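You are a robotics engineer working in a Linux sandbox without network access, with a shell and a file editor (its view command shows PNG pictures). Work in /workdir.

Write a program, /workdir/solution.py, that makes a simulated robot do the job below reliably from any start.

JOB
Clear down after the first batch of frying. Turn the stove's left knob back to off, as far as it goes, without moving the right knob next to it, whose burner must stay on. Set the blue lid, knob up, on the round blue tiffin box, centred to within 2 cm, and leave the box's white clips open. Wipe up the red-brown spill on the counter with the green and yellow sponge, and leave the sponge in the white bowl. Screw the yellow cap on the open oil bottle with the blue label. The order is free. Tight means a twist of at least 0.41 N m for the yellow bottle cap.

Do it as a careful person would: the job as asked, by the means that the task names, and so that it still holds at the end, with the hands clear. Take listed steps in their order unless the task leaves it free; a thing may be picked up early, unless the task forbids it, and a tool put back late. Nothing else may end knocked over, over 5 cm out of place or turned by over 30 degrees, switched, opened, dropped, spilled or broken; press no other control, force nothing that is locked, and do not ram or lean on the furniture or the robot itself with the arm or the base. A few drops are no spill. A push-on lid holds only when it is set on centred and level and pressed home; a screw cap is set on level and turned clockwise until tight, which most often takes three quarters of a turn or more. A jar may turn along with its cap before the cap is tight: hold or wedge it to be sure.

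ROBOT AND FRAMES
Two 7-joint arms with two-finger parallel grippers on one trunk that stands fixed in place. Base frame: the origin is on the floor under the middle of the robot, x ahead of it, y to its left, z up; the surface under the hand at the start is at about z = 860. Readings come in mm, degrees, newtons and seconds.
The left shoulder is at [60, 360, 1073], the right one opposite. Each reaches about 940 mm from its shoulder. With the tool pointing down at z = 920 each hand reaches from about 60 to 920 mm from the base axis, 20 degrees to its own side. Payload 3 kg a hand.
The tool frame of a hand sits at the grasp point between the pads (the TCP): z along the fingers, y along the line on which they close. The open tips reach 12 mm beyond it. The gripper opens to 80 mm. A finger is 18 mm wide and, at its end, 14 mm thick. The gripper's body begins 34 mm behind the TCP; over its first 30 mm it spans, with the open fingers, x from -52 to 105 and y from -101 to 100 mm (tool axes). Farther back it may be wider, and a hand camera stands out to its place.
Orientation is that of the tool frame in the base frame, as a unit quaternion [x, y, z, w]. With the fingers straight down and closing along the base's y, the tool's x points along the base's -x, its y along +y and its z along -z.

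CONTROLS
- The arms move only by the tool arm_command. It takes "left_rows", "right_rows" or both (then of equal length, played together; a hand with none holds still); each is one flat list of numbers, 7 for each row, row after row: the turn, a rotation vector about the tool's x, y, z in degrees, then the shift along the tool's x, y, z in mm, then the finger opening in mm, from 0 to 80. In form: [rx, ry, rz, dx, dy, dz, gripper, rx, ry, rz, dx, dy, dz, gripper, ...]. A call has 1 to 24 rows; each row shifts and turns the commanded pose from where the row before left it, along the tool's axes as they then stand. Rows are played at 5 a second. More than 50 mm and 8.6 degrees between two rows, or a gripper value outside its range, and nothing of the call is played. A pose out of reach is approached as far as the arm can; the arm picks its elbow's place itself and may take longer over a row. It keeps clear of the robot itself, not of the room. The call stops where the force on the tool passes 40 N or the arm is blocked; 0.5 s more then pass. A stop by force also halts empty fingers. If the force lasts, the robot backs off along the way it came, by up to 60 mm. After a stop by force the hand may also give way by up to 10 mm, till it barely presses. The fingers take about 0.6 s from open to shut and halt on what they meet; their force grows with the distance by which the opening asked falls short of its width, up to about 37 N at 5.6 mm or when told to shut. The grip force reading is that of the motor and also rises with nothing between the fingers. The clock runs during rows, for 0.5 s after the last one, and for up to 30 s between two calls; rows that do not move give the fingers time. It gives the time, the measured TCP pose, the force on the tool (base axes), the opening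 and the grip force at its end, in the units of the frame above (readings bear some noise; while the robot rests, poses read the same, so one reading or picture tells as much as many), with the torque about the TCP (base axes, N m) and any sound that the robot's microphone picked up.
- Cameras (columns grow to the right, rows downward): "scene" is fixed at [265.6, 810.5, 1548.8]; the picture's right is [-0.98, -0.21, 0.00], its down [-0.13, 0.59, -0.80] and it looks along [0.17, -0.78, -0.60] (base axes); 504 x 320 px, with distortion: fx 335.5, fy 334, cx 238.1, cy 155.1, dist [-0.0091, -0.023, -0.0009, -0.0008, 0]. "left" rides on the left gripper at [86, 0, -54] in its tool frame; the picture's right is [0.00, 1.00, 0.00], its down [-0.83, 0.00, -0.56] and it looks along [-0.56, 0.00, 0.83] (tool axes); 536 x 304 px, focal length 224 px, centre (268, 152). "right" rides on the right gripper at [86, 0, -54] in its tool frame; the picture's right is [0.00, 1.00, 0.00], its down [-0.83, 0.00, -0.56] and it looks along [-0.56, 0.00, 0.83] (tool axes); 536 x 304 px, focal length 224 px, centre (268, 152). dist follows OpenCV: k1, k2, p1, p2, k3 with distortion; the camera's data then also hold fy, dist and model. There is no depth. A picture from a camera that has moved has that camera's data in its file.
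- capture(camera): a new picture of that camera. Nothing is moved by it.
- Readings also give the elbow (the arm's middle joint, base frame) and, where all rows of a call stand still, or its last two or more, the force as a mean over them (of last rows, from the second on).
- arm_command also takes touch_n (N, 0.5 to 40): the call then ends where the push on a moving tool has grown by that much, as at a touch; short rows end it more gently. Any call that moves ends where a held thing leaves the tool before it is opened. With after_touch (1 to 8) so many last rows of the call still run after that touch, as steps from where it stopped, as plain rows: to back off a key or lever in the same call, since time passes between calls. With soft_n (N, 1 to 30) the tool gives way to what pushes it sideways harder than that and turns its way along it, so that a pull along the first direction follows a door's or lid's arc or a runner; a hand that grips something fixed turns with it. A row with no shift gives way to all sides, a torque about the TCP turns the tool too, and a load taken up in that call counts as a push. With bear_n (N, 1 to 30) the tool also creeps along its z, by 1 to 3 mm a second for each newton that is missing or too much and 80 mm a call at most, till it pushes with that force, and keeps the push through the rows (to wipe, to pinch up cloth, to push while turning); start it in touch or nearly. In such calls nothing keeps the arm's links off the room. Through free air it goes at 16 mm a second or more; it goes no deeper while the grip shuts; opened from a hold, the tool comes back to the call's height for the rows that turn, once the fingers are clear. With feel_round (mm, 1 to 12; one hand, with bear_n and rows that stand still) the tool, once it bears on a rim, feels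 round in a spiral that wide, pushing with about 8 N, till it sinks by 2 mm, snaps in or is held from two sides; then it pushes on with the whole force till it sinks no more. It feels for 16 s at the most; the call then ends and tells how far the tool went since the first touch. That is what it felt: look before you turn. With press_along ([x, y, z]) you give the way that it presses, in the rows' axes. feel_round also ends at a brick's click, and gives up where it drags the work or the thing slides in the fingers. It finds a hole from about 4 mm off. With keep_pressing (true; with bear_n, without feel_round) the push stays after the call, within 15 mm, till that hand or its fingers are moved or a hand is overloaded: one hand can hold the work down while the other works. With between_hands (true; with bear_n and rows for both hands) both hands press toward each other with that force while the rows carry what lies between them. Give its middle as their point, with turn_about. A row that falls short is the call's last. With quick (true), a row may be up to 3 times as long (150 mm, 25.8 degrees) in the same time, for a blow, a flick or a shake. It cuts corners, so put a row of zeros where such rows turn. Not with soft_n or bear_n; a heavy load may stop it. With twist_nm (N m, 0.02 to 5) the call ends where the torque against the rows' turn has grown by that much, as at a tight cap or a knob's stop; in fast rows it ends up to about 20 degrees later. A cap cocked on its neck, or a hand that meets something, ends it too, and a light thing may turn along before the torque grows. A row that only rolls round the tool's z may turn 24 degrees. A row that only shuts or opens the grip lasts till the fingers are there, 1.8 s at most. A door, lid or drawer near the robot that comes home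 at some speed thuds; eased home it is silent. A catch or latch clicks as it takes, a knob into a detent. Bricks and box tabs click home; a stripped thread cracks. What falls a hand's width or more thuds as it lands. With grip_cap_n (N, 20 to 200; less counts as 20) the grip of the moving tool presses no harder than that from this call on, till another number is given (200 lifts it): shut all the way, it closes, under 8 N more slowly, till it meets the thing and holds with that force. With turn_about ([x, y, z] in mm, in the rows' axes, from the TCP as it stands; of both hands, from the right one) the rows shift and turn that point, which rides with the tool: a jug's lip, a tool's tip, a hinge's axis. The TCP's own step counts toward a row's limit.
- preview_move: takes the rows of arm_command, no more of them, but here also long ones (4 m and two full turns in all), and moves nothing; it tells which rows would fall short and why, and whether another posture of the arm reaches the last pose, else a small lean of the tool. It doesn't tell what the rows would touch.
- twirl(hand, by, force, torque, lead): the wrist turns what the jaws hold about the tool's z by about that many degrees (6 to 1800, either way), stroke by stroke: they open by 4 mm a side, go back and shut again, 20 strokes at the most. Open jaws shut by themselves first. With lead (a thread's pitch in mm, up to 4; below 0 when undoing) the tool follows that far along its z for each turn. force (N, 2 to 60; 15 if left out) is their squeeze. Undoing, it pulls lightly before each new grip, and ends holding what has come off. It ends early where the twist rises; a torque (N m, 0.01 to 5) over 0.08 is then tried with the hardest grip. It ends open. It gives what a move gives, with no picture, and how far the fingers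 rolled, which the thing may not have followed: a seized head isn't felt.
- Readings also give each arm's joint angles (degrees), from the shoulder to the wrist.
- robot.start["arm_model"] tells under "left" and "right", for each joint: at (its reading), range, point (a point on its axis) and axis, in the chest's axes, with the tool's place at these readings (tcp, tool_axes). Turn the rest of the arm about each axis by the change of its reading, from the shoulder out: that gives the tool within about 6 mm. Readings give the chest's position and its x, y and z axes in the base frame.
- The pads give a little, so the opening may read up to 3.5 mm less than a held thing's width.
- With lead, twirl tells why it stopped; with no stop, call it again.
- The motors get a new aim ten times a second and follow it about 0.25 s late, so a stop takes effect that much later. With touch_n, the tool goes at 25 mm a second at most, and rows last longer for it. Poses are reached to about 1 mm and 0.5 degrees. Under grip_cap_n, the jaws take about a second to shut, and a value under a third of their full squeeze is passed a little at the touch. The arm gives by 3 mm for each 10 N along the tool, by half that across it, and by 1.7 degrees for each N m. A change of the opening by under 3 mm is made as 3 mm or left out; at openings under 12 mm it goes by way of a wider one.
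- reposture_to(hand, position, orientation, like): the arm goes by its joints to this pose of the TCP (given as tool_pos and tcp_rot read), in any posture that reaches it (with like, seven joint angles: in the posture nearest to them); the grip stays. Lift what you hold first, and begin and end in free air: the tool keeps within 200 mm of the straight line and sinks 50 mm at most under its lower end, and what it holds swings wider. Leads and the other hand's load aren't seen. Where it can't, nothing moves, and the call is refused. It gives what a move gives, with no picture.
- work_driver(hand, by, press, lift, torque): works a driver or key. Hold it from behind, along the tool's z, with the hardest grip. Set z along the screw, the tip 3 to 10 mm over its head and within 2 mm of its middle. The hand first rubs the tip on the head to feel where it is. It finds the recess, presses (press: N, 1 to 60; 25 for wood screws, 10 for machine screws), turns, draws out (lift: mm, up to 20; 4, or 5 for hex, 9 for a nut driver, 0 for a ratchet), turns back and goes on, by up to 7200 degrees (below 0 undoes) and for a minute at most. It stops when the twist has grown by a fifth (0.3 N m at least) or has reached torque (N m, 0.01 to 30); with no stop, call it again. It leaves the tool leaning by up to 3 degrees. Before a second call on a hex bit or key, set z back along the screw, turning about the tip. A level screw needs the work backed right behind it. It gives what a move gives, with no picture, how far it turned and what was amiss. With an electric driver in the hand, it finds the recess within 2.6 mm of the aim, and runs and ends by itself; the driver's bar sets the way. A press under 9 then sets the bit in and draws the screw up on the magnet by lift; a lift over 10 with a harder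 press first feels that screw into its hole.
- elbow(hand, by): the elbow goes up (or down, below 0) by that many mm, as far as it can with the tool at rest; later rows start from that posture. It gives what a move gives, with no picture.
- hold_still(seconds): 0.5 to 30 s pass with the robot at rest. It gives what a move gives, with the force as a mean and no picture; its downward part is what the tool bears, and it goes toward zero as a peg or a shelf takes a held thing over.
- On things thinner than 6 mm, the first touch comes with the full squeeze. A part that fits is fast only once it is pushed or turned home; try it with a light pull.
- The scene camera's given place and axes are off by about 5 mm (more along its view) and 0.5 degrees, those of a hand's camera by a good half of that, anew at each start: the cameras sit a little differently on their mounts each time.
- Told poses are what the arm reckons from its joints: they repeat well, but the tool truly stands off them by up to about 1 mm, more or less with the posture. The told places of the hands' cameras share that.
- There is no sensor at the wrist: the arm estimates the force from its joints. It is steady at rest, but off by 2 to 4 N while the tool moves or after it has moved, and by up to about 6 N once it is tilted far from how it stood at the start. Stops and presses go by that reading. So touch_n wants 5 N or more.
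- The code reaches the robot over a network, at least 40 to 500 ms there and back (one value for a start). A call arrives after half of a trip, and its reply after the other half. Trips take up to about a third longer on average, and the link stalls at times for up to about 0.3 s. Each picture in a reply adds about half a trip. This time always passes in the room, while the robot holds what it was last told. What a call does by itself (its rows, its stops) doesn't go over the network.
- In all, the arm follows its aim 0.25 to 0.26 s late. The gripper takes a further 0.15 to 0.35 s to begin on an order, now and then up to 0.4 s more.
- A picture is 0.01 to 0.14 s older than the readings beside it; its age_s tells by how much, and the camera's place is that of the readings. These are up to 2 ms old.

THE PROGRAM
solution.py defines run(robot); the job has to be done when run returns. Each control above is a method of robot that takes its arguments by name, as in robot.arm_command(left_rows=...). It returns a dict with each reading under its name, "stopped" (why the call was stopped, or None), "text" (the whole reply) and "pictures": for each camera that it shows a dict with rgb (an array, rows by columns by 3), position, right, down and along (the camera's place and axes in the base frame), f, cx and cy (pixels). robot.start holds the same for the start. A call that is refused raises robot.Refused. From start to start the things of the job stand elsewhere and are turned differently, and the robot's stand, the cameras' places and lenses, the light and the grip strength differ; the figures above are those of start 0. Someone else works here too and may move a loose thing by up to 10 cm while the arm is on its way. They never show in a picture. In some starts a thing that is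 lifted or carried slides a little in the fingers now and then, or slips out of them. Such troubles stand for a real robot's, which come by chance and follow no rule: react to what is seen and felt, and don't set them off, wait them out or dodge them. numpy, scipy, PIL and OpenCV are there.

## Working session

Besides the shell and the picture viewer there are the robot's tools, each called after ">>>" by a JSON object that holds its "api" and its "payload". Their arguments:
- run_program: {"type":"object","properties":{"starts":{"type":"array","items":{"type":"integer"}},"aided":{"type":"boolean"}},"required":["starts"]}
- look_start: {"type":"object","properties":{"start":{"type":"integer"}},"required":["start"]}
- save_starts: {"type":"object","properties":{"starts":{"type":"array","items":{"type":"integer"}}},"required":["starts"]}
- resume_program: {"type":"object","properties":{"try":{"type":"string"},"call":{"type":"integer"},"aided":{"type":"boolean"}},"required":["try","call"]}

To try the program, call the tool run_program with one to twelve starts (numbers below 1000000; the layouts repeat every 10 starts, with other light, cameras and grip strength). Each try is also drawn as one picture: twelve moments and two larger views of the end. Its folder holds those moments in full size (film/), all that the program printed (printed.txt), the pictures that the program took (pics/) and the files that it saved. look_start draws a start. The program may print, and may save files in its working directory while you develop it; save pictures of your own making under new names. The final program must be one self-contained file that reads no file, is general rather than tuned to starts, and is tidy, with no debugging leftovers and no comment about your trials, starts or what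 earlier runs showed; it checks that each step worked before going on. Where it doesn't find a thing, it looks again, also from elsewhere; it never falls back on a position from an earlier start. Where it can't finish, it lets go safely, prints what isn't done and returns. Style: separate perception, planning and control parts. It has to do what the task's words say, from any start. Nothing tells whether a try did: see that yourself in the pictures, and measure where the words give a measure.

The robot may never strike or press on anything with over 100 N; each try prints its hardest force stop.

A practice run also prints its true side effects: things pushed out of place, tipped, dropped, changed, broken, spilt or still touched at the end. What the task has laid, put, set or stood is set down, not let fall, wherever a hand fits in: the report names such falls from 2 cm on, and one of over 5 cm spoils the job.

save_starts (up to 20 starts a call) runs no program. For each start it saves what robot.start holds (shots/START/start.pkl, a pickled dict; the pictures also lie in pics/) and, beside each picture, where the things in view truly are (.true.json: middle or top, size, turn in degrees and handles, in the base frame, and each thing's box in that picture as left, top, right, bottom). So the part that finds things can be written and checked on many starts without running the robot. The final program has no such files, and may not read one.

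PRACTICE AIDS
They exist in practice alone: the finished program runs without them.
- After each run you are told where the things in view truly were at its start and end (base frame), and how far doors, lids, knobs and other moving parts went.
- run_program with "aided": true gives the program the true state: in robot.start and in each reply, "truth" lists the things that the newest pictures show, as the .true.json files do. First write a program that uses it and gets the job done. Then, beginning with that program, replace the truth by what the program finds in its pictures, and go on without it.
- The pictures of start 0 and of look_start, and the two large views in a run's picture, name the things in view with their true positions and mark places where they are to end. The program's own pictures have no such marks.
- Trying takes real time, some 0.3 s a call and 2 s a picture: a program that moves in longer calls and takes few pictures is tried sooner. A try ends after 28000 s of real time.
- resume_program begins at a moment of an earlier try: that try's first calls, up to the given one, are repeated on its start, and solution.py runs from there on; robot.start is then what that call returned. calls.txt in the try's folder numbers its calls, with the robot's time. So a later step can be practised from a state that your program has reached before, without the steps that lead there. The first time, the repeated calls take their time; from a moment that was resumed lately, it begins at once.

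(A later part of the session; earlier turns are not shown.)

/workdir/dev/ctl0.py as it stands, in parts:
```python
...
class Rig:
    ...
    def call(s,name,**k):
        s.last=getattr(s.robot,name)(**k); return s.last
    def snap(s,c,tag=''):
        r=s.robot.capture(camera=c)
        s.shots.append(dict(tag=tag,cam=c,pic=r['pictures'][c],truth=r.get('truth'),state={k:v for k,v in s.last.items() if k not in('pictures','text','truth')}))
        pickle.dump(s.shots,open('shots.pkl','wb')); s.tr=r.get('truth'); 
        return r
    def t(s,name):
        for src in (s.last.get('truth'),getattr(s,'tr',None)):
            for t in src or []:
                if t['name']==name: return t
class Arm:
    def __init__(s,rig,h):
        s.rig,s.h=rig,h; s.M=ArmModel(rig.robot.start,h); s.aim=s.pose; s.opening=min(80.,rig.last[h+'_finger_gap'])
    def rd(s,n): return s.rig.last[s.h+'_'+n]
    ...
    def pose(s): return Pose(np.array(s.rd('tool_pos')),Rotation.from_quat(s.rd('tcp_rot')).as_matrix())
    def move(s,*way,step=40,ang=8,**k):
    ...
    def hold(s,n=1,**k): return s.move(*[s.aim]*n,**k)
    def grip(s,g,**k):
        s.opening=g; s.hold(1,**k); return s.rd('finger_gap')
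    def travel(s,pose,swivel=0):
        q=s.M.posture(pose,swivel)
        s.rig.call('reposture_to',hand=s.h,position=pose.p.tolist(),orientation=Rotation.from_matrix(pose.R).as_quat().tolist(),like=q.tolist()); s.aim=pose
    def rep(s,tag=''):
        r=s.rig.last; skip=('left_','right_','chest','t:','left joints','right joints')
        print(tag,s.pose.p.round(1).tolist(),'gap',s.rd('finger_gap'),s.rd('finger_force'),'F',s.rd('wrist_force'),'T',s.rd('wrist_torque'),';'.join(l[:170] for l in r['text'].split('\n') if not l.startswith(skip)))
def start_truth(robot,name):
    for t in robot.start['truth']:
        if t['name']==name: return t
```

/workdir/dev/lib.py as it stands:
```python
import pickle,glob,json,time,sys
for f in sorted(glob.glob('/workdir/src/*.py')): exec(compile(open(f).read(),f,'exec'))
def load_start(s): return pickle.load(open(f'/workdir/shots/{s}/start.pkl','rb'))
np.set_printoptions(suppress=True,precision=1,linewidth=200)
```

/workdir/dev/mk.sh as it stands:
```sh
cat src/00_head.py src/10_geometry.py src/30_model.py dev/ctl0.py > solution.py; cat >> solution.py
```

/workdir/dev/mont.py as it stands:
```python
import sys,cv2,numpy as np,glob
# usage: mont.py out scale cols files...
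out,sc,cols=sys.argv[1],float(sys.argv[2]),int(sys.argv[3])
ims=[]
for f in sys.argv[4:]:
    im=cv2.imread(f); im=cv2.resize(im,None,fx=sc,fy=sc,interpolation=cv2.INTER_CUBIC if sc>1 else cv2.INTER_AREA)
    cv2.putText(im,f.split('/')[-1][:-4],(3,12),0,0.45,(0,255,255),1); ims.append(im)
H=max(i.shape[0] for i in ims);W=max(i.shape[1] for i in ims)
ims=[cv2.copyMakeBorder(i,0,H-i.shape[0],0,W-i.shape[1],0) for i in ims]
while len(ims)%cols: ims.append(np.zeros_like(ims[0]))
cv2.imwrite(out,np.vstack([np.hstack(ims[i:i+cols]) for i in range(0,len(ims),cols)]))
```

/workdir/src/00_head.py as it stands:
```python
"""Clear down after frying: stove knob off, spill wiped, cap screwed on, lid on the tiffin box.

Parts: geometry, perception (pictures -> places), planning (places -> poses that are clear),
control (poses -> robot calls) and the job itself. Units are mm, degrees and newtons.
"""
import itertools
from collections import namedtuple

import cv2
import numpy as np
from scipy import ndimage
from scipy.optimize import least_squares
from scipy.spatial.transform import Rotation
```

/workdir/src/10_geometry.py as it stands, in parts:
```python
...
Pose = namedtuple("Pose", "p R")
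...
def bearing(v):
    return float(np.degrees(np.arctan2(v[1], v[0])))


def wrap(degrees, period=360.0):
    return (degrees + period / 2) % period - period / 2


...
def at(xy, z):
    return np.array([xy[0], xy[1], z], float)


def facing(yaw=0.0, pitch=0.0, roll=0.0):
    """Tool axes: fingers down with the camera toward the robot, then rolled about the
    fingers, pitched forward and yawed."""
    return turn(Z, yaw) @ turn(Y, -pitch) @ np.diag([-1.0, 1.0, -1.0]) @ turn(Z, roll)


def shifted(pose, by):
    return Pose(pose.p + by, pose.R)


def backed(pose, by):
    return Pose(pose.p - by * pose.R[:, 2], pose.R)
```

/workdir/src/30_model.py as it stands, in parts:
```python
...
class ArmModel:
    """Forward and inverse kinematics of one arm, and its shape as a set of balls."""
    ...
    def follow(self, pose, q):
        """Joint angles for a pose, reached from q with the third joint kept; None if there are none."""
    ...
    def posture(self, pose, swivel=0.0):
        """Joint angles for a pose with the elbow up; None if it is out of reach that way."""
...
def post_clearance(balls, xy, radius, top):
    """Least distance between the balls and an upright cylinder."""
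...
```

View /workdir/dev/a.png

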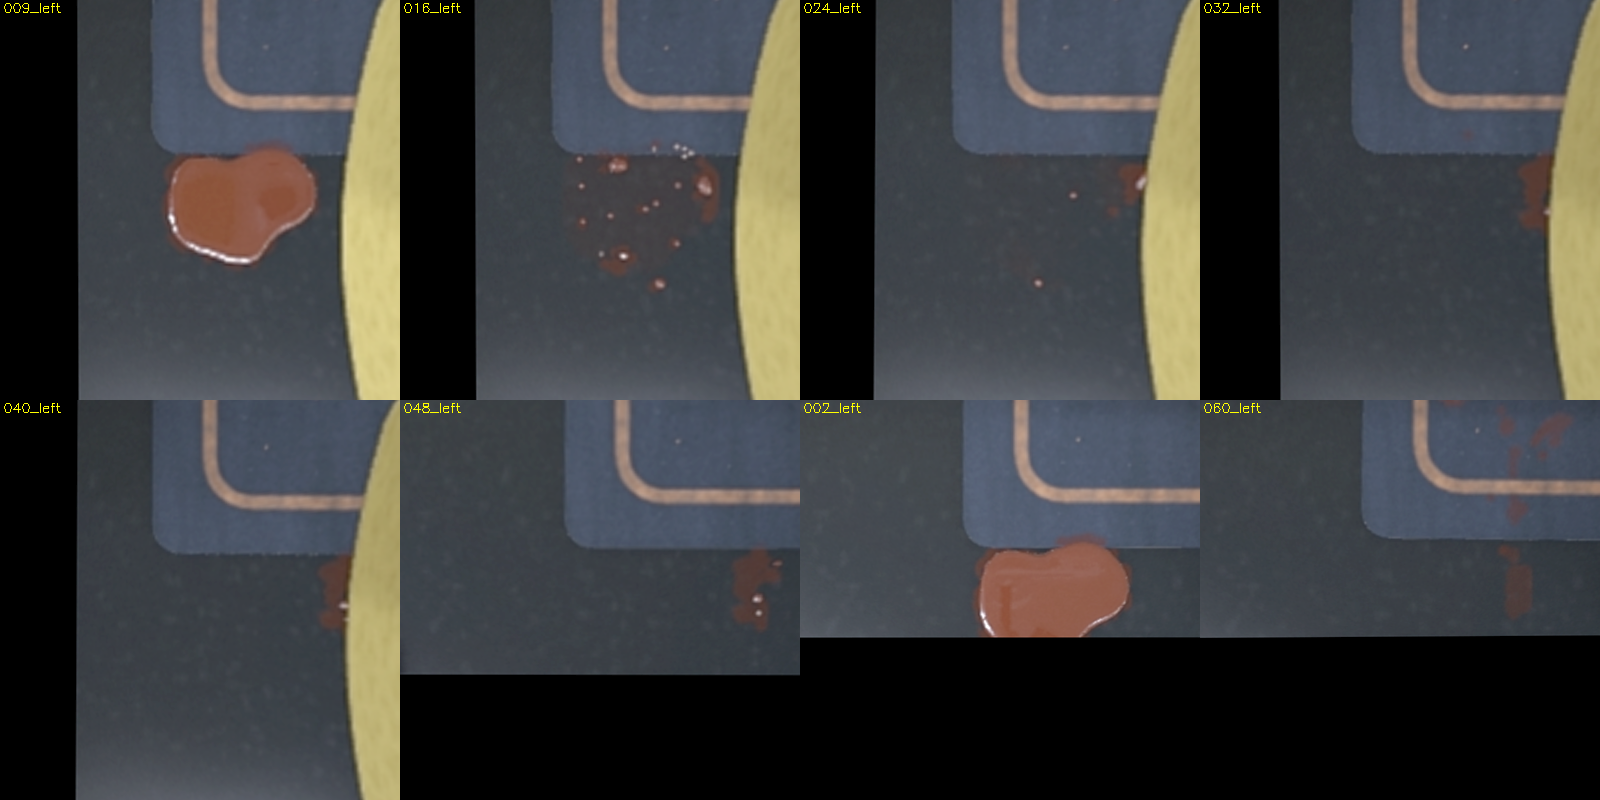

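```bash
cd /workdir && cat > dev/t1.py <<'E'
exec(open('dev/lib.py').read())
st=load_start(2); L=ArmModel(st,'left'); R=ArmModel(st,'right')
b=np.array([436,-71.]); cap=np.array([320,-30.])
for az in (-120,-110,-100,-90,-80,-70,-60):
  for sw in (-40,-20,0,20,40):
    P=backed(Pose(at(b,960),facing(az,85,180)),6)
    q=L.posture(P,sw)
    if q is None: continue
    q2=L.follow(backed(P,100),q)
    body=L.body(q)
    print(az,sw,q,q2 is not None,'low',round((body[:,2]-body[:,3]).min()-860),'lid',round(post_clearance(body,(455,273),70,898)),'box',round(post_clearance(body,(762,283),110,946)))
for yaw in range(-180,180,20):
    P=Pose(at(cap,874),facing(yaw)); q=R.posture(P)
    if q is not None: print(yaw,q,round(post_clearance(R.body(q),b,35.5,1062)))
print(R.limits)
E
python dev/t1.py
```

```text
-120 -40 [ 64.   31.8 -40.  120.8  97.1 103.1  34.3] True low 53 lid 80 box 88
-120 -20 [ 46.   26.7 -20.  120.7  90.5  94.3  33.8] True low 53 lid 80 box 88
-120 0 [ 27.6  25.2   0.  120.8  85.2  87.2  34. ] True low 53 lid 80 box 88
-120 20 [  9.1  26.6  20.  121.   79.9  80.1  34.8] True low 53 lid 80 box 88
-120 40 [ -9.   31.7  40.  121.4  72.9  71.6  36.5] True low 53 lid 80 box 88
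-110 -40 [ 66.5  26.6 -40.  128.2 104.2  94.9  33.3] True low 53 lid 55 box 113
-110 -20 [ 47.8  22.2 -20.  127.8  99.   87.3  32. ] True low 52 lid 54 box 113
-110 0 [ 28.8  21.    0.  127.6  94.9  81.1  31.4] True low 53 lid 54 box 113
-110 20 [  9.9  22.2  20.  127.6  90.8  75.   31.1] True low 53 lid 54 box 113
-110 40 [ -8.8  26.7  40.  127.6  85.6  67.2  31.3] True low 52 lid 54 box 113
-100 -40 [ 69.6  21.9 -40.  134.4 112.9  86.8  31.5] True low 53 lid 42 box 147
-100 -20 [ 50.2  18.2 -20.  133.9 109.   80.6  29.5] True low 53 lid 42 box 147
-100 0 [ 30.8  17.2   0.  133.5 106.   75.6  28.2] True low 53 lid 42 box 147
-100 20 [ 11.5  18.3  20.  133.2 103.   70.4  27. ] True low 52 lid 42 box 147
-90 -40 [ 73.1  17.8 -40.  139.3 123.2  79.1  28.7] True low 53 lid 41 box 188
-90 -20 [ 53.4  14.7 -20.  138.7 120.4  74.3  26.2] True low 52 lid 41 box 188
-90 0 [ 33.6  13.9   0.  138.3 118.3  70.5  24.3] True low 53 lid 41 box 188
-90 20 [ 13.8  14.9  20.  137.9 116.3  66.5  22.5] True low 52 lid 41 box 188
-80 -40 [ 77.2  14.4 -40.  142.9 135.2  72.2  24.8] True low 53 lid 48 box 214
-80 -20 [ 57.   11.9 -20.  142.3 133.3  68.8  21.9] True low 53 lid 48 box 214
-80 0 [ 36.9  11.3   0.  141.9 131.9  66.   19.7] True low 53 lid 48 box 214
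-70 -40 [ 81.4  12.  -40.  145.1 148.8  66.3  19.8] True low 53 lid 69 box 226
-70 -20 [ 61.    9.9 -20.  144.7 147.5  64.1  16.6] True low 53 lid 69 box 226
-180 [  51.7    0.8    0.   152.6   -0.    26.6 -128.2] -8
-160 [  51.7    0.8    0.   152.6   -0.    26.6 -148.2] 23
-140 [  51.7    0.8    0.   152.6   -0.    26.6 -168.2] 7
-120 [  51.7    0.8    0.   152.6   -0.    26.6 -188.2] -15
-60 [ 51.7   0.8   0.  152.6  -0.   26.6 111.8] 34
-40 [ 51.8   0.8   0.  152.6  -0.   26.6  91.8] 32
-20 [ 51.8   0.8   0.  152.6  -0.   26.6  71.8] 36
0 [ 51.8   0.8   0.  152.6  -0.   26.6  51.8] 32
20 [ 51.8   0.8   0.  152.6  -0.   26.6  31.8] 37
40 [ 51.8   0.8   0.  152.6  -0.   26.6  11.8] 7
60 [ 51.7   0.8   0.  152.6  -0.   26.6  -8.2] -15
80 [ 51.7   0.8   0.  152.6  -0.   26.6 -28.2] -15
100 [ 51.7   0.8   0.  152.6  -0.   26.6 -48.2] 5
120 [ 51.7   0.8   0.  152.6  -0.   26.6 -68.2] 24
140 [ 51.7   0.8   0.  152.6  -0.   26.6 -88.2] -6
160 [  51.7    0.8    0.   152.6   -0.    26.6 -108.2] -24
[[-164.  164.]
 [ -99.   99.]
 [-164.  164.]
 [   6.  174.]
 [-164.  164.]
 [ -33.  179.]
 [-209.  119.]]
```

```bash
cd /workdir && sh dev/mk.sh <<'E'
def run(robot):
    g=Rig(robot); L=g.left; A=g.right
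    b=np.array([436,-71.]); cap=np.array([320,-30.])
    R=facing(-10)
    L.travel(Pose(at((450,250),1200),facing(0)))
    A.travel(Pose(at(cap,1130),R)); g.snap('right')
    A.move(Pose(at(cap,950),R),step=30); g.snap('right')
    A.opening=55
    A.move(Pose(at(cap,874),R),step=10,touch_n=10); A.rep('down'); g.snap('right')
    A.grip(0,grip_cap_n=20); A.rep('grip')
    A.move(Pose(at(cap,1130),R),step=25); A.rep('up'); g.snap('right')
    P=backed(Pose(at(b,962),facing(-110,85,180)),5)
    pre=backed(P,100)
    L.travel(shifted(pre,[0,0,120]),-20); L.move(pre,step=25); g.snap('left')
    L.move(backed(P,55),step=15); g.snap('left')
    L.move(P,step=8); L.rep('at bottle'); g.snap('left')
    L.grip(0); L.rep('hold'); g.snap('left')
    A.move(Pose(at(b,1130),R),step=25); g.snap('right')
    A.move(Pose(at(b,1085),R),step=10); g.snap('right'); g.snap('scene'); print(A.rd('joint angles'))
    A.move(Pose(at(b,1050),R),step=1.5,touch_n=6); A.rep('touch'); g.snap('right')
    A.hold(4,bear_n=8); A.rep('bear')
    for i in range(2):
        g.call('twirl',hand='right',by=720,force=20,torque=0.6,lead=3); A.rep('twirl'); L.rep('L'); print(g.t('yellow bottle cap'),g.t('blue oil bottle'))
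    A.aim=A.pose; g.snap('right')
    A.grip(60); A.move(Pose(at(b,1130),A.aim.R),step=20); g.snap('right'); g.snap('left')
    L.grip(80); L.move(pre,step=15); g.snap('left')
E
```

```text
(no output)
```

>>> {"api": "run_program", "payload": {"starts": [2], "aided": true}}

```text
start 2: the program ran to its end; ended at 110 s after 37 calls; force stops 0; side effects: sponge was laid on the spill, not wiped over it; picture: runs/013_start2/film.png
truly, at the start (base frame, mm): left stove knob middle [934.0, 105.0, 906.0], turned to 90.0 degrees (shut 0.0, open 170.0); tiffin lid middle [455.0, 273.0, 879.0], turned -45.0 degrees; blue tiffin box middle [762.0, 283.0, 903.0], turned 23.0 degrees; sponge middle [387.0, 59.0, 876.0]; blue oil bottle middle [436.0, -71.0, 961.0], turned 99.0 degrees; right stove knob middle [934.0, 15.0, 906.0], turned to 90.0 degrees (shut 0.0, open 170.0); mustard cup middle [602.0, -301.0, 885.0], turned -90.0 degrees; kadai pan middle [674.0, -140.0, 908.0], turned -90.0 degrees; spice spoon middle [687.0, -381.0, 907.0], turned -110.0 degrees; back tiffin clip middle [675.0, 331.0, 906.0], turned to 100.0 degrees (shut 0.0, open 100.0); coriander cup middle [663.0, -311.0, 885.0], turned -90.0 degrees; cumin cup middle [562.0, -350.0, 885.0], turned -90.0 degrees; chilli cup middle [624.0, -359.0, 885.0], turned -90.0 degrees; red bottle cap middle [754.0, -534.0, 1017.0], turned -90.0 degrees; round spice box middle [624.0, -359.0, 890.0], turned -90.0 degrees; turmeric cup middle [685.0, -369.0, 885.0], turned -90.0 degrees
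truly, at the end (base frame, mm): left stove knob middle [934.0, 105.0, 906.0], turned to 90.0 degrees (shut 0.0, open 170.0); tiffin lid middle [455.0, 273.0, 879.0], turned -45.0 degrees; blue tiffin box middle [762.0, 283.0, 903.0], turned 23.0 degrees; sponge middle [387.0, 59.0, 876.0]; blue oil bottle middle [437.0, -70.0, 961.0], turned 97.0 degrees; right stove knob middle [934.0, 15.0, 906.0], turned to 90.0 degrees (shut 0.0, open 170.0); yellow bottle cap middle [437.0, -70.0, 1057.0], turned -90.0 degrees; kadai pan middle [674.0, -140.0, 908.0], turned -90.0 degrees; blue work mat middle [734.0, -83.0, 861.0], turned -90.0 degrees; front tiffin clip middle [750.0, 184.0, 906.0], turned to 100.0 degrees (shut 0.0, open 100.0); mustard cup middle [602.0, -301.0, 885.0], turned -90.0 degrees; back tiffin clip middle [675.0, 331.0, 906.0], turned to 100.0 degrees (shut 0.0, open 100.0); cumin cup middle [562.0, -350.0, 885.0], turned -90.0 degrees; coriander cup middle [663.0, -311.0, 885.0], turned -90.0 degrees; chilli cup middle [624.0, -359.0, 885.0], turned -90.0 degrees; round spice box middle [624.0, -359.0, 890.0], turned -90.0 degrees
truly, parts that move: left stove knob turns from 0 (shut) to 170 (open) degrees: 90 at the start, 90 to 90 on the way, 90 at the end; right stove knob turns from 0 (shut) to 170 (open) degrees: 90 at the start, 90 to 90 on the way, 90 at the end; back tiffin clip turns from 0 (shut) to 100 (open) degrees: 100 at the start, 100 to 100 on the way, 100 at the end; front tiffin clip turns from 0 (shut) to 100 (open) degrees: 100 at the start, 100 to 100 on the way, 100 at the end; left counter cupboard door turns from 0 (shut) to 108 (open) degrees: 0 at the start, 0 to 0 on the way, 0 at the end
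down [319.5, -29.8, 874.8] gap 55.0 0.0 F [0.7, 0.7, 0.5] T [-0.01, 0.04, -0.07] 
grip [319.5, -29.7, 873.8] gap 32.2 18.2 F [0.9, 0.7, 0.8] T [0.01, 0.07, -0.08] 
up [319.7, -30.2, 1130.2] gap 32.2 18.4 F [0.5, -1.1, -0.5] T [0.23, 0.0, -0.16] 
at bottle [437.5, -66.8, 962.2] gap 80.0 0.0 F [-2.7, 3.1, -1.6] T [-0.65, -0.15, 0.88] 
hold [437.7, -66.8, 962.7] gap 59.3 35.9 F [-2.7, 2.5, -0.8] T [-0.6, -0.03, 0.88] 
[42.1, -13.1, -4.3, 131.0, -1.0, 62.1, 48.4]
touch [435.6, -71.0, 1066.5] gap 32.0 17.2 F [-1.0, -1.1, 0.3] T [0.14, -0.06, -0.07] stopped in row 16 (right hand): the force on the tool changed by as much as was asked; the commanded pose now lies on the row's line, as far along as the tool got
bear [435.8, -70.8, 1066.5] gap 32.0 17.9 F [-2.3, -2.3, 8.2] T [0.11, -0.03, -0.05] 
twirl [436.6, -71.2, 1062.6] gap 49.1 0.1 F [-0.1, 1.0, 0.0] T [0.14, 0.16, 0.02] fingers rolled: 336.0;strokes: 5;stopped: the twist at the wrist rose to the torque asked for
L [438.1, -66.4, 962.7] gap 59.3 36.6 F [-1.1, 0.6, -2.0] T [-0.88, -0.01, 0.78] fingers rolled: 336.0;strokes: 5;stopped: the twist at the wrist rose to the torque asked for
{'name': 'yellow bottle cap', 'centre': [436.0, -72.0, 1057.0], 'size': [33.0, 33.0, 17.0], 'yaw': -89.0, 'tilt': 1, 'foot_top_z': [1049.0, 1066.0]} {'name': 'blue oil bottle', 'centre': [437.0, -71.0, 961.0], 'size': [71.0, 71.0, 202.0], 'yaw': 98.0, 'tilt': 1, 'foot_top_z': [860.0, 1063.0]}
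twirl [437.1, -70.9, 1062.6] gap 50.3 0.1 F [0.5, 1.1, 1.7] T [-0.15, 0.1, -0.11] fingers rolled: 7.0;strokes: 2;stopped: the twist at the wrist rose to the torque asked for
L [438.1, -66.4, 962.6] gap 59.2 35.7 F [-1.2, 1.2, -0.7] T [-0.87, -0.24, 0.84] fingers rolled: 7.0;strokes: 2;stopped: the twist at the wrist rose to the torque asked for
{'name': 'yellow bottle cap', 'centre': [436.0, -71.0, 1057.0], 'size': [33.0, 33.0, 17.0], 'yaw': -90.0, 'tilt': 1, 'foot_top_z': [1049.0, 1066.0]} {'name': 'blue oil bottle', 'centre': [437.0, -70.0, 961.0], 'size': [71.0, 71.0, 202.0], 'yaw': 97.0, 'tilt': 1, 'foot_top_z': [860.0, 1063.0]}
```

```bash
cd /workdir && python dev/mont.py dev/a.png 0.9 4 $(ls runs/013_start2/pics/*.png | tail -n +4)
```

```text
(no output)
```

View /workdir/dev/a.png

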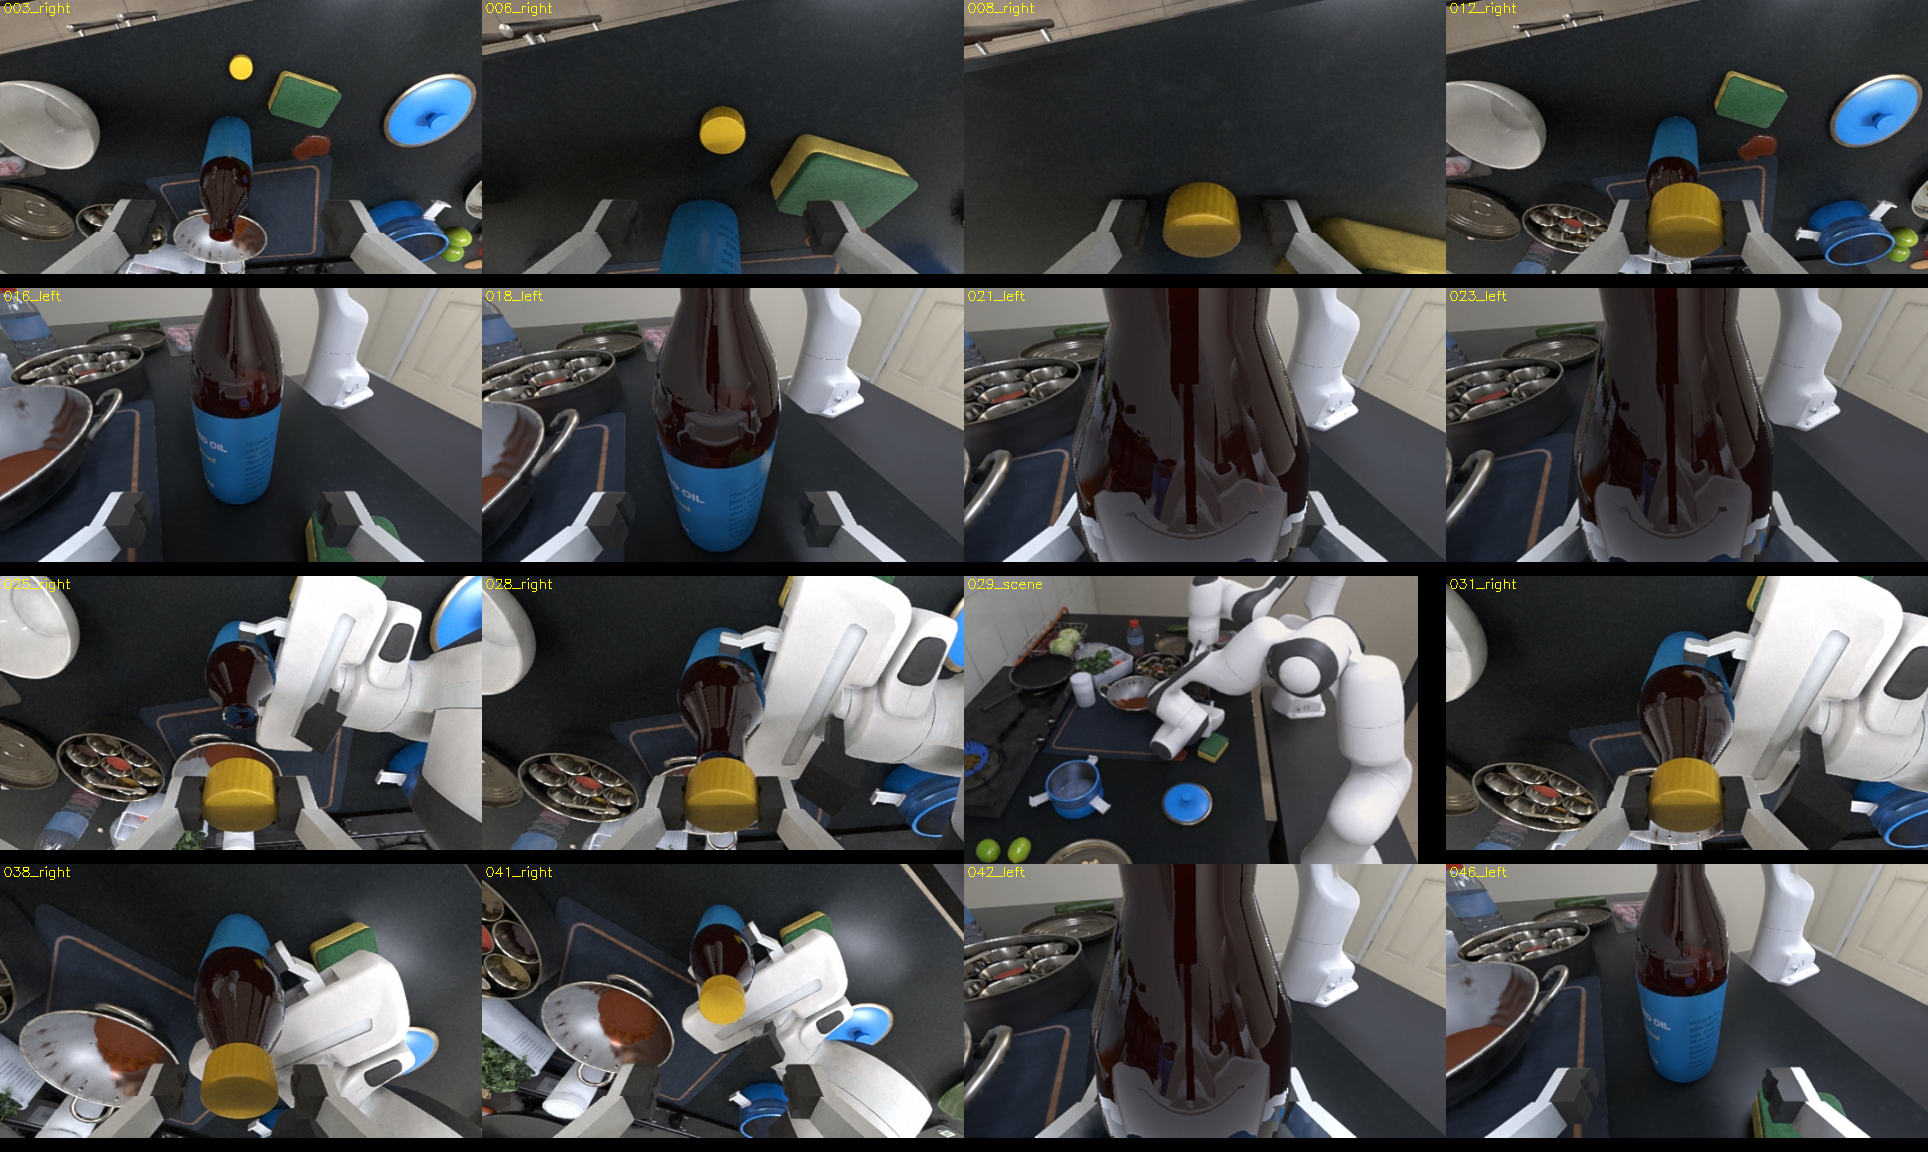

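```bash
cd /workdir && sh dev/mk.sh <<'E'
def run(robot):
    g=Rig(robot); L=g.left; A=g.right
    lid=np.array([455,273.]); box=np.array([762,283.]); bowl=np.array([345,-338.]); s=np.array([387,59.])
    R=facing(0)
    L.travel(Pose(at(lid,1080),R)); g.snap('left')
    for yaw in (90,180):
        L.move(Pose(at(lid,1080),facing(yaw-45)),Pose(at(lid,1080),facing(yaw))); g.snap('left'); print(L.rd('joint angles'))
    L.move(Pose(at(lid,1080),facing(90)),Pose(at(lid,1080),R))
    L.move(Pose(at(lid,980),R),step=25); g.snap('left')
    L.opening=45
    L.move(Pose(at(lid,910),R),step=15)
    L.move(Pose(at(lid,875),R),step=1,touch_n=6); L.rep('touch'); g.snap('left')
    L.move(shifted(L.aim,[0,0,3]))
    L.grip(0); L.rep('grip'); g.snap('left')
    L.move(Pose(at(lid,1060),R),step=20); L.hold(3); L.rep('up'); g.snap('left')
    L.move(Pose(at(box+[60,0],1100),R),step=30); g.snap('left')
    L.move(Pose(at(box,1000),R),step=20); g.snap('left')
    L.move(Pose(at(box,950),R),step=1.5,touch_n=6); L.rep('set'); g.snap('left'); print(g.t('tiffin lid'))
    L.grip(55); L.move(Pose(at(box,1120),R),step=20); g.snap('left'); print(g.t('tiffin lid'))
    L.opening=80
    L.move(Pose(at((400,330),1200),R))
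    sp=start_truth(robot,'sponge'); c=np.array(sp['corners'])[:,:2]
    e=c[1]-c[0]; f=c[2]-c[1]; w=e if np.linalg.norm(e)<np.linalg.norm(f) else f
    yaw=wrap(bearing(w)-90,180); R=facing(yaw)
    q=A.M.posture(Pose(at(s,884),R)); print(yaw,q,post_clearance(A.M.body(q),(436,-71),35.5,1062))
    A.travel(Pose(at(s,1120),R)); g.snap('right')
    A.move(Pose(at(s,884),R),step=20,touch_n=10); A.grip(40); A.rep('sp')
    A.move(Pose(at(s,1130),R),step=25); A.move(Pose(at(bowl+[50,0],1130),facing(0)),step=35); g.snap('right')
    A.move(Pose(at(bowl,975),facing(0)),step=25); g.snap('right')
    A.move(Pose(at(bowl,880),facing(0)),step=2,touch_n=5); A.rep('in bowl'); g.snap('right'); print(g.t('sponge'))
    A.grip(70); A.rep('open'); g.snap('right'); A.move(Pose(at(bowl,1060),facing(0)),step=15); g.snap('right'); print(g.t('sponge'),g.t('cereal bowl'))
E
```

```text
(no output)
```

>>> {"api": "run_program", "payload": {"starts": [2], "aided": true}}

```text
start 2: the program ran to its end; ended at 95 s after 45 calls; force stops 0; side effects: sponge was laid on the spill, not wiped over it; picture: runs/014_start2/film.png
truly, at the start (base frame, mm): left stove knob middle [934.0, 105.0, 906.0], turned to 90.0 degrees (shut 0.0, open 170.0); tiffin lid middle [455.0, 273.0, 879.0], turned -45.0 degrees; blue tiffin box middle [762.0, 283.0, 903.0], turned 23.0 degrees; sponge middle [387.0, 59.0, 876.0]; blue oil bottle middle [436.0, -71.0, 961.0], turned 99.0 degrees; right stove knob middle [934.0, 15.0, 906.0], turned to 90.0 degrees (shut 0.0, open 170.0); mustard cup middle [602.0, -301.0, 885.0], turned -90.0 degrees; kadai pan middle [674.0, -140.0, 908.0], turned -90.0 degrees; spice spoon middle [687.0, -381.0, 907.0], turned -110.0 degrees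; back tiffin clip middle [675.0, 331.0, 906.0], turned to 100.0 degrees (shut 0.0, open 100.0); coriander cup middle [663.0, -311.0, 885.0], turned -90.0 degrees; cumin cup middle [562.0, -350.0, 885.0], turned -90.0 degrees; chilli cup middle [624.0, -359.0, 885.0], turned -90.0 degrees; red bottle cap middle [754.0, -534.0, 1017.0], turned -90.0 degrees; round spice box middle [624.0, -359.0, 890.0], turned -90.0 degrees; turmeric cup middle [685.0, -369.0, 885.0], turned -90.0 degrees
truly, at the end (base frame, mm): left stove knob middle [934.0, 105.0, 906.0], turned to 90.0 degrees (shut 0.0, open 170.0); tiffin lid middle [763.0, 282.0, 960.0], turned -45.0 degrees; blue tiffin box middle [762.0, 283.0, 903.0], turned 23.0 degrees; sponge middle [344.0, -338.0, 901.0]; blue oil bottle middle [436.0, -71.0, 961.0], turned 99.0 degrees; right stove knob middle [934.0, 15.0, 906.0], turned to 90.0 degrees (shut 0.0, open 170.0); cereal bowl middle [345.0, -337.0, 894.0], turned 9.0 degrees; small fish steak middle [384.0, -536.0, 872.0]; cumin cup middle [562.0, -350.0, 885.0], turned -90.0 degrees; small fish steak middle [433.0, -540.0, 871.0]; medium fish steak middle [338.0, -562.0, 871.0]; small fish steak middle [301.0, -574.0, 870.0]; garam masala cup middle [585.0, -408.0, 885.0], turned -90.0 degrees; mustard cup middle [602.0, -301.0, 885.0], turned -90.0 degrees; chilli cup middle [624.0, -359.0, 885.0], turned -90.0 degrees; round spice box middle [624.0, -359.0, 890.0], turned -90.0 degrees
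truly, parts that move: left stove knob turns from 0 (shut) to 170 (open) degrees: 90 at the start, 90 to 90 on the way, 90 at the end; right stove knob turns from 0 (shut) to 170 (open) degrees: 90 at the start, 90 to 90 on the way, 90 at the end; back tiffin clip turns from 0 (shut) to 100 (open) degrees: 100 at the start, 100 to 100 on the way, 100 at the end; front tiffin clip turns from 0 (shut) to 100 (open) degrees: 100 at the start, 100 to 100 on the way, 100 at the end; side tiffin clip turns from 0 (shut) to 100 (open) degrees: 100 at the start, 100 to 100 on the way, 100 at the end
[-4.5, -26.4, 15.6, 143.2, 7.6, 62.6, 96.3]
[-87.9, -98.9, 55.6, 135.3, 70.4, 120.2, 118.7]
touch [454.9, 272.4, 888.4] gap 45.0 0.0 F [-0.4, 0.3, -0.1] T [-0.22, 0.01, 0.01] stopped in row 4 (left hand): the force on the tool changed by as much as was asked; the commanded pose now lies on the row's line, as far along as the tool got
grip [455.1, 272.5, 890.9] gap 28.4 35.7 F [0.1, 0.2, -1.3] T [-0.27, -0.13, 0.05] 
up [455.6, 273.0, 1059.9] gap 28.3 35.7 F [-2.8, 1.1, -1.4] T [-0.31, -0.37, 0.11] 
set [762.0, 282.6, 971.6] gap 28.3 36.1 F [-1.1, 2.0, 1.5] T [-0.18, -0.24, 0.0] stopped in row 20 (left hand): the force on the tool changed by as much as was asked; the commanded pose now lies on the row's line, as far along as the tool got
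{'name': 'tiffin lid', 'centre': [763.0, 282.0, 960.0], 'size': [140.0, 140.0, 38.0], 'yaw': -45.0, 'tilt': 0, 'foot_top_z': [941.0, 979.0]}
{'name': 'tiffin lid', 'centre': [763.0, 282.0, 960.0], 'size': [140.0, 140.0, 38.0], 'yaw': -45.0, 'tilt': 0, 'foot_top_z': [941.0, 979.0]}
63.004161605913396 [ 5.20221585e+01  1.40721299e+01  0.00000000e+00  1.31124184e+02
 -1.57059025e-02  3.47924745e+01 -1.09831058e+01] -25.894402316944742
sp [387.3, 59.0, 883.8] gap 38.8 7.9 F [-0.2, -0.4, 1.3] T [0.15, -0.03, -0.16] 
in bowl [345.9, -337.8, 894.3] gap 41.4 6.8 F [-0.1, 0.4, 2.7] T [0.07, -0.03, -0.15] stopped in row 19 (right hand): the force on the tool changed by as much as was asked; the commanded pose now lies on the row's line, as far along as the tool got
{'name': 'sponge', 'centre': [346.0, -338.0, 893.0], 'corners': [[388.0, -369.0, 887.0], [389.0, -308.0, 888.0], [303.0, -307.0, 886.0], [302.0, -368.0, 886.0]], 'top_z': 912.0}
open [345.1, -337.8, 894.3] gap 68.4 0.0 F [0.8, 0.6, 2.7] T [0.06, 0.01, -0.09] 
{'name': 'sponge', 'centre': [344.0, -338.0, 901.0], 'corners': [[389.0, -368.0, 888.0], [388.0, -307.0, 911.0], [299.0, -309.0, 914.0], [300.0, -370.0, 891.0]], 'top_z': 919.0} {'name': 'cereal bowl', 'centre': [345.0, -337.0, 894.0], 'size': [150.0, 148.0, 68.0], 'yaw': 9.0, 'tilt': 0, 'foot_top_z': [860.0, 928.0]}
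```

```bash
cd /workdir && python dev/mont.py dev/a.png 0.9 4 $(ls runs/014_start2/pics/*.png | tail -n +4); head -30 runs/014_start2/calls.txt | cut -c1-150
```

```text
1 2.0 s reposture_to
2 2.3 s capture
3 5.7 s arm_command
4 6.0 s capture
5 9.3 s arm_command
6 9.6 s capture
7 15.1 s arm_command
8 16.7 s arm_command
9 17.0 s capture
10 19.0 s arm_command
11 24.6 s arm_command
12 26.3 s arm_command
13 26.7 s capture
14 27.8 s arm_command
15 29.8 s arm_command
16 30.1 s capture
17 33.0 s arm_command
18 34.4 s arm_command
19 34.7 s capture
20 38.6 s arm_command
21 39.0 s capture
22 41.2 s arm_command
23 41.5 s capture
24 46.5 s arm_command
25 46.8 s capture
26 48.2 s arm_command
27 50.6 s arm_command
28 50.9 s capture
29 53.9 s arm_command
30 56.3 s reposture_to
```

View /workdir/dev/a.png

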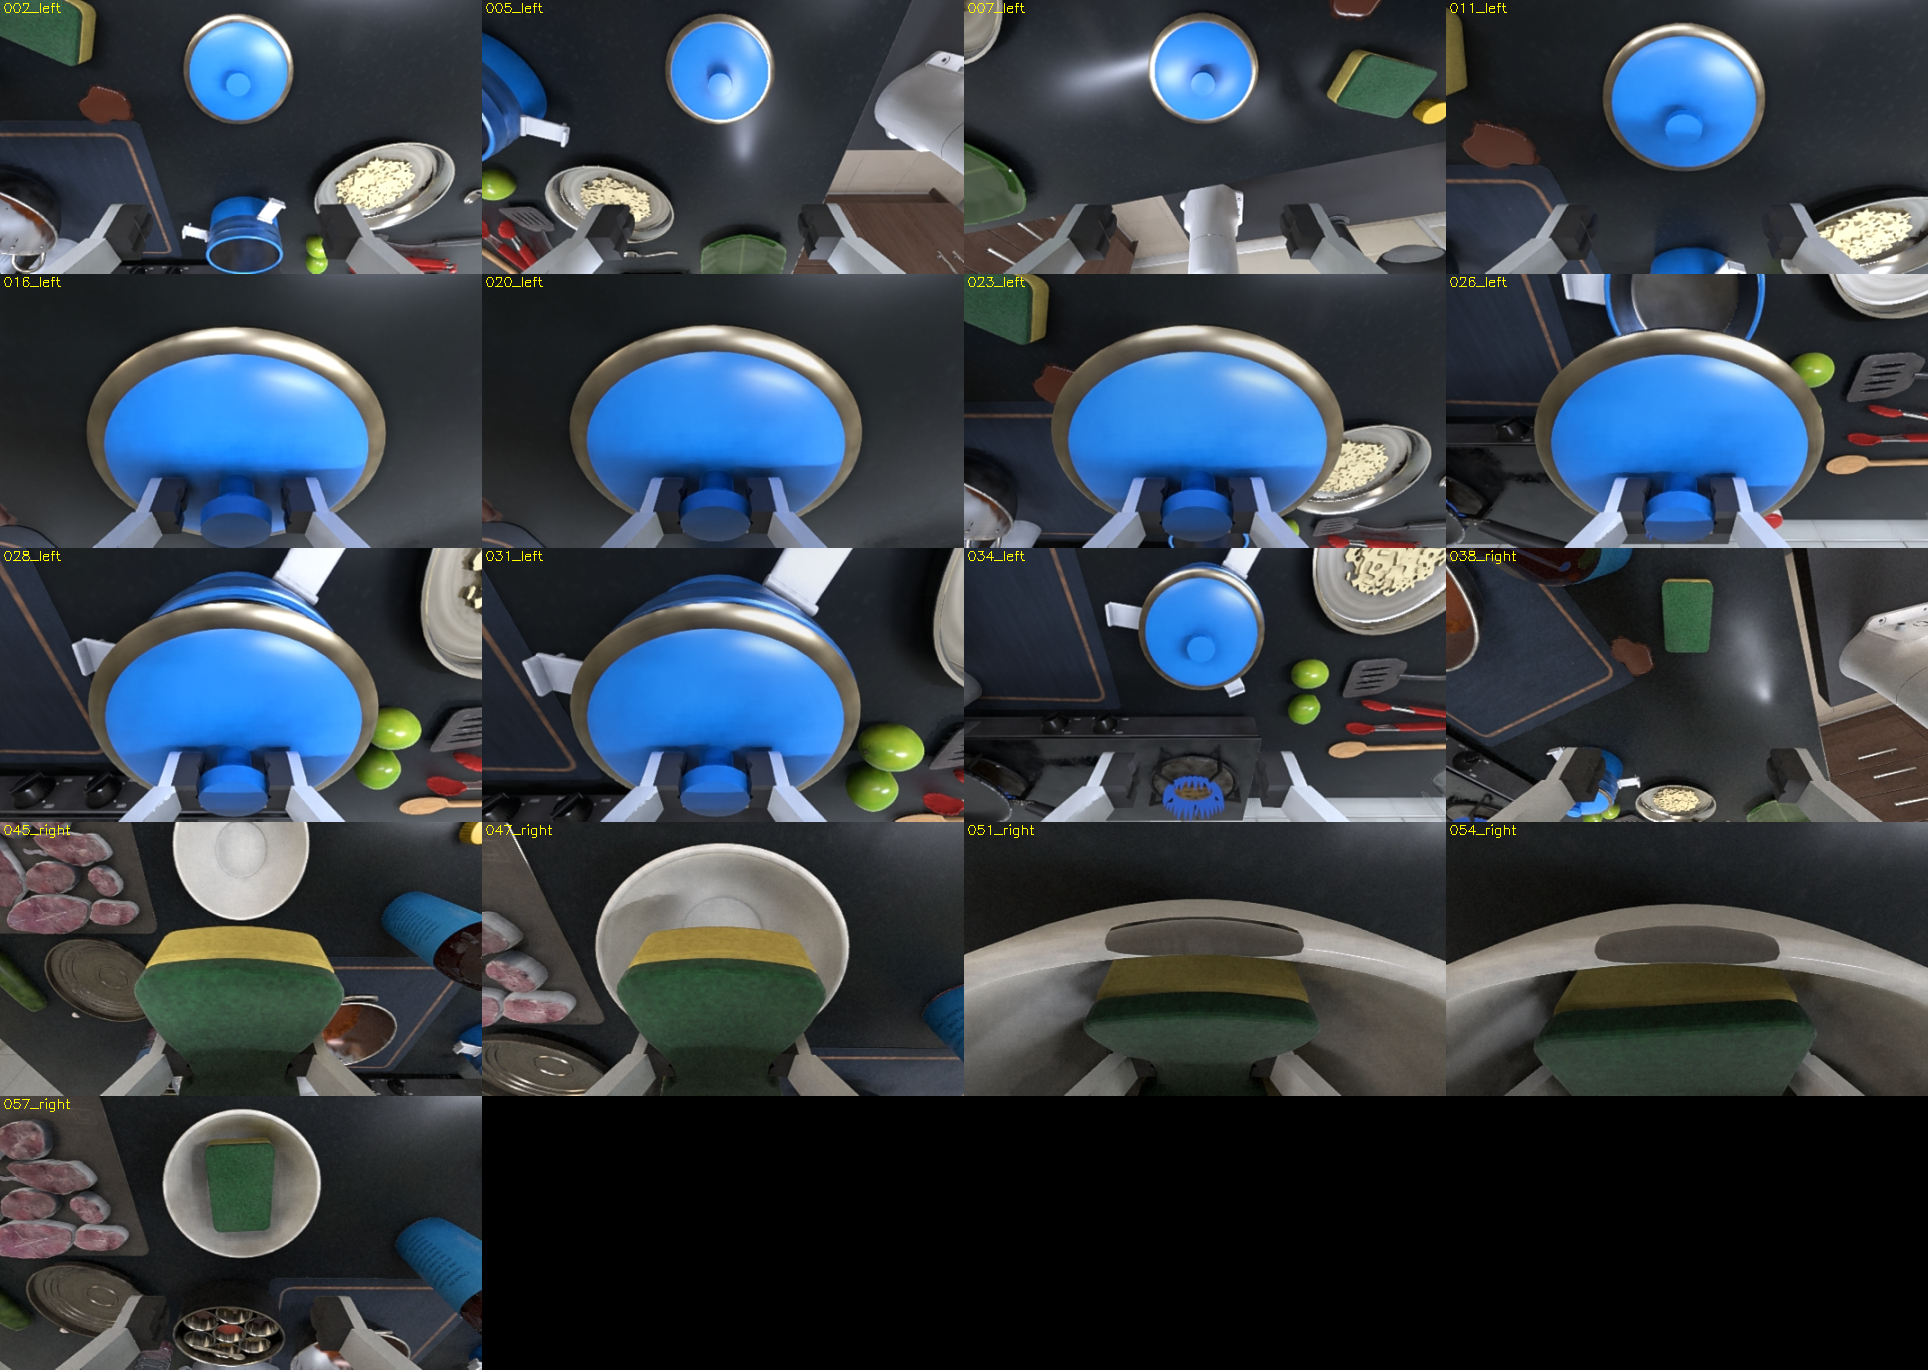

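```bash
cd /workdir && cat runs/013_start2/calls.txt | tr '\n' ';' ; sh dev/mk.sh <<'E'
def run(robot):
    g=Rig(robot) if 'arm_model' in robot.start else None
    A=g.right; L=g.left; A.opening=0; L.opening=0
    b=np.array([436.5,-71.]); R=A.aim.R
    for d in ((2,0),(0,-2),(-3,0),(0,3.5),(3,3),(-4,4),(0,-7)):
        A.move(Pose(at(b+d,1082),R),step=5)
        A.move(Pose(at(b+d,1058),R),step=1,touch_n=6); print(d,'touch',A.pose.p,A.rd('wrist_force'),g.t('yellow bottle cap')['centre'],g.t('yellow bottle cap')['tilt'])
        if A.pose.p[2]>1070:
            A.hold(4,bear_n=10,feel_round=6); A.rep('felt'); print(g.t('yellow bottle cap')['centre'],g.t('yellow bottle cap')['tilt'],g.t('blue oil bottle')['centre'],g.t('blue oil bottle')['tilt'])
        A.move(Pose(at(A.aim.p,1082),R),step=4,touch_n=15)
        if g.last['stopped']: A.rep('lift')
    g.snap('right')
E
```

```text
1 1.5 s reposture_to;2 3.9 s reposture_to;3 4.2 s capture;4 6.4 s arm_command;5 6.8 s capture;6 10.8 s arm_command;7 11.1 s capture;8 13.6 s arm_command;9 16.7 s arm_command;10 17.0 s capture;11 20.2 s reposture_to;12 22.1 s arm_command;13 22.4 s capture;14 24.2 s arm_command;15 24.5 s capture;16 26.8 s arm_command;17 27.2 s capture;18 29.3 s arm_command;19 29.7 s capture;20 31.7 s arm_command;21 32.1 s capture;22 34.1 s arm_command;23 34.4 s capture;24 34.9 s capture;25 39.1 s arm_command;26 39.4 s capture;27 41.2 s arm_command;28 87.0 s twirl;29 101.1 s twirl;30 101.4 s capture;31 102.8 s arm_command;32 104.4 s arm_command;33 104.7 s capture;34 105.2 s capture;35 106.9 s arm_command;36 109.1 s arm_command;37 109.4 s capture;
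```

```bash
cd /workdir && sed -i "s/s.M=ArmModel(rig.robot.start,h);/s.M=ArmModel(rig.robot.start,h) if 'arm_model' in rig.robot.start else None;/" dev/ctl0.py && sh dev/mk.sh <<'E'
def run(robot):
    g=Rig(robot)
    A=g.right; L=g.left; A.opening=0; L.opening=0
    b=np.array([436.5,-71.]); R=A.aim.R
    def cb():
        c,o=g.t('yellow bottle cap'),g.t('blue oil bottle'); return c['centre'],c['tilt'],o['centre'],o['tilt']
    g.snap('right')
    for d in ((2,0),(0,-2),(-3,0),(0,3.5),(3,3),(-4,4),(0,-7)):
        A.move(Pose(at(b+d,1082),R),step=5)
        A.move(Pose(at(b+d,1058),R),step=1,touch_n=6); print(d,'touch',A.pose.p,A.rd('wrist_force'),cb())
        if A.pose.p[2]>1070:
            A.hold(4,bear_n=10,feel_round=6); A.rep('felt'); print(cb())
        A.move(Pose(at(A.aim.p,1082),R),step=4,touch_n=15)
        if g.last['stopped']: A.rep('lift')
    g.snap('right')
E
```

```text
(no output)
```

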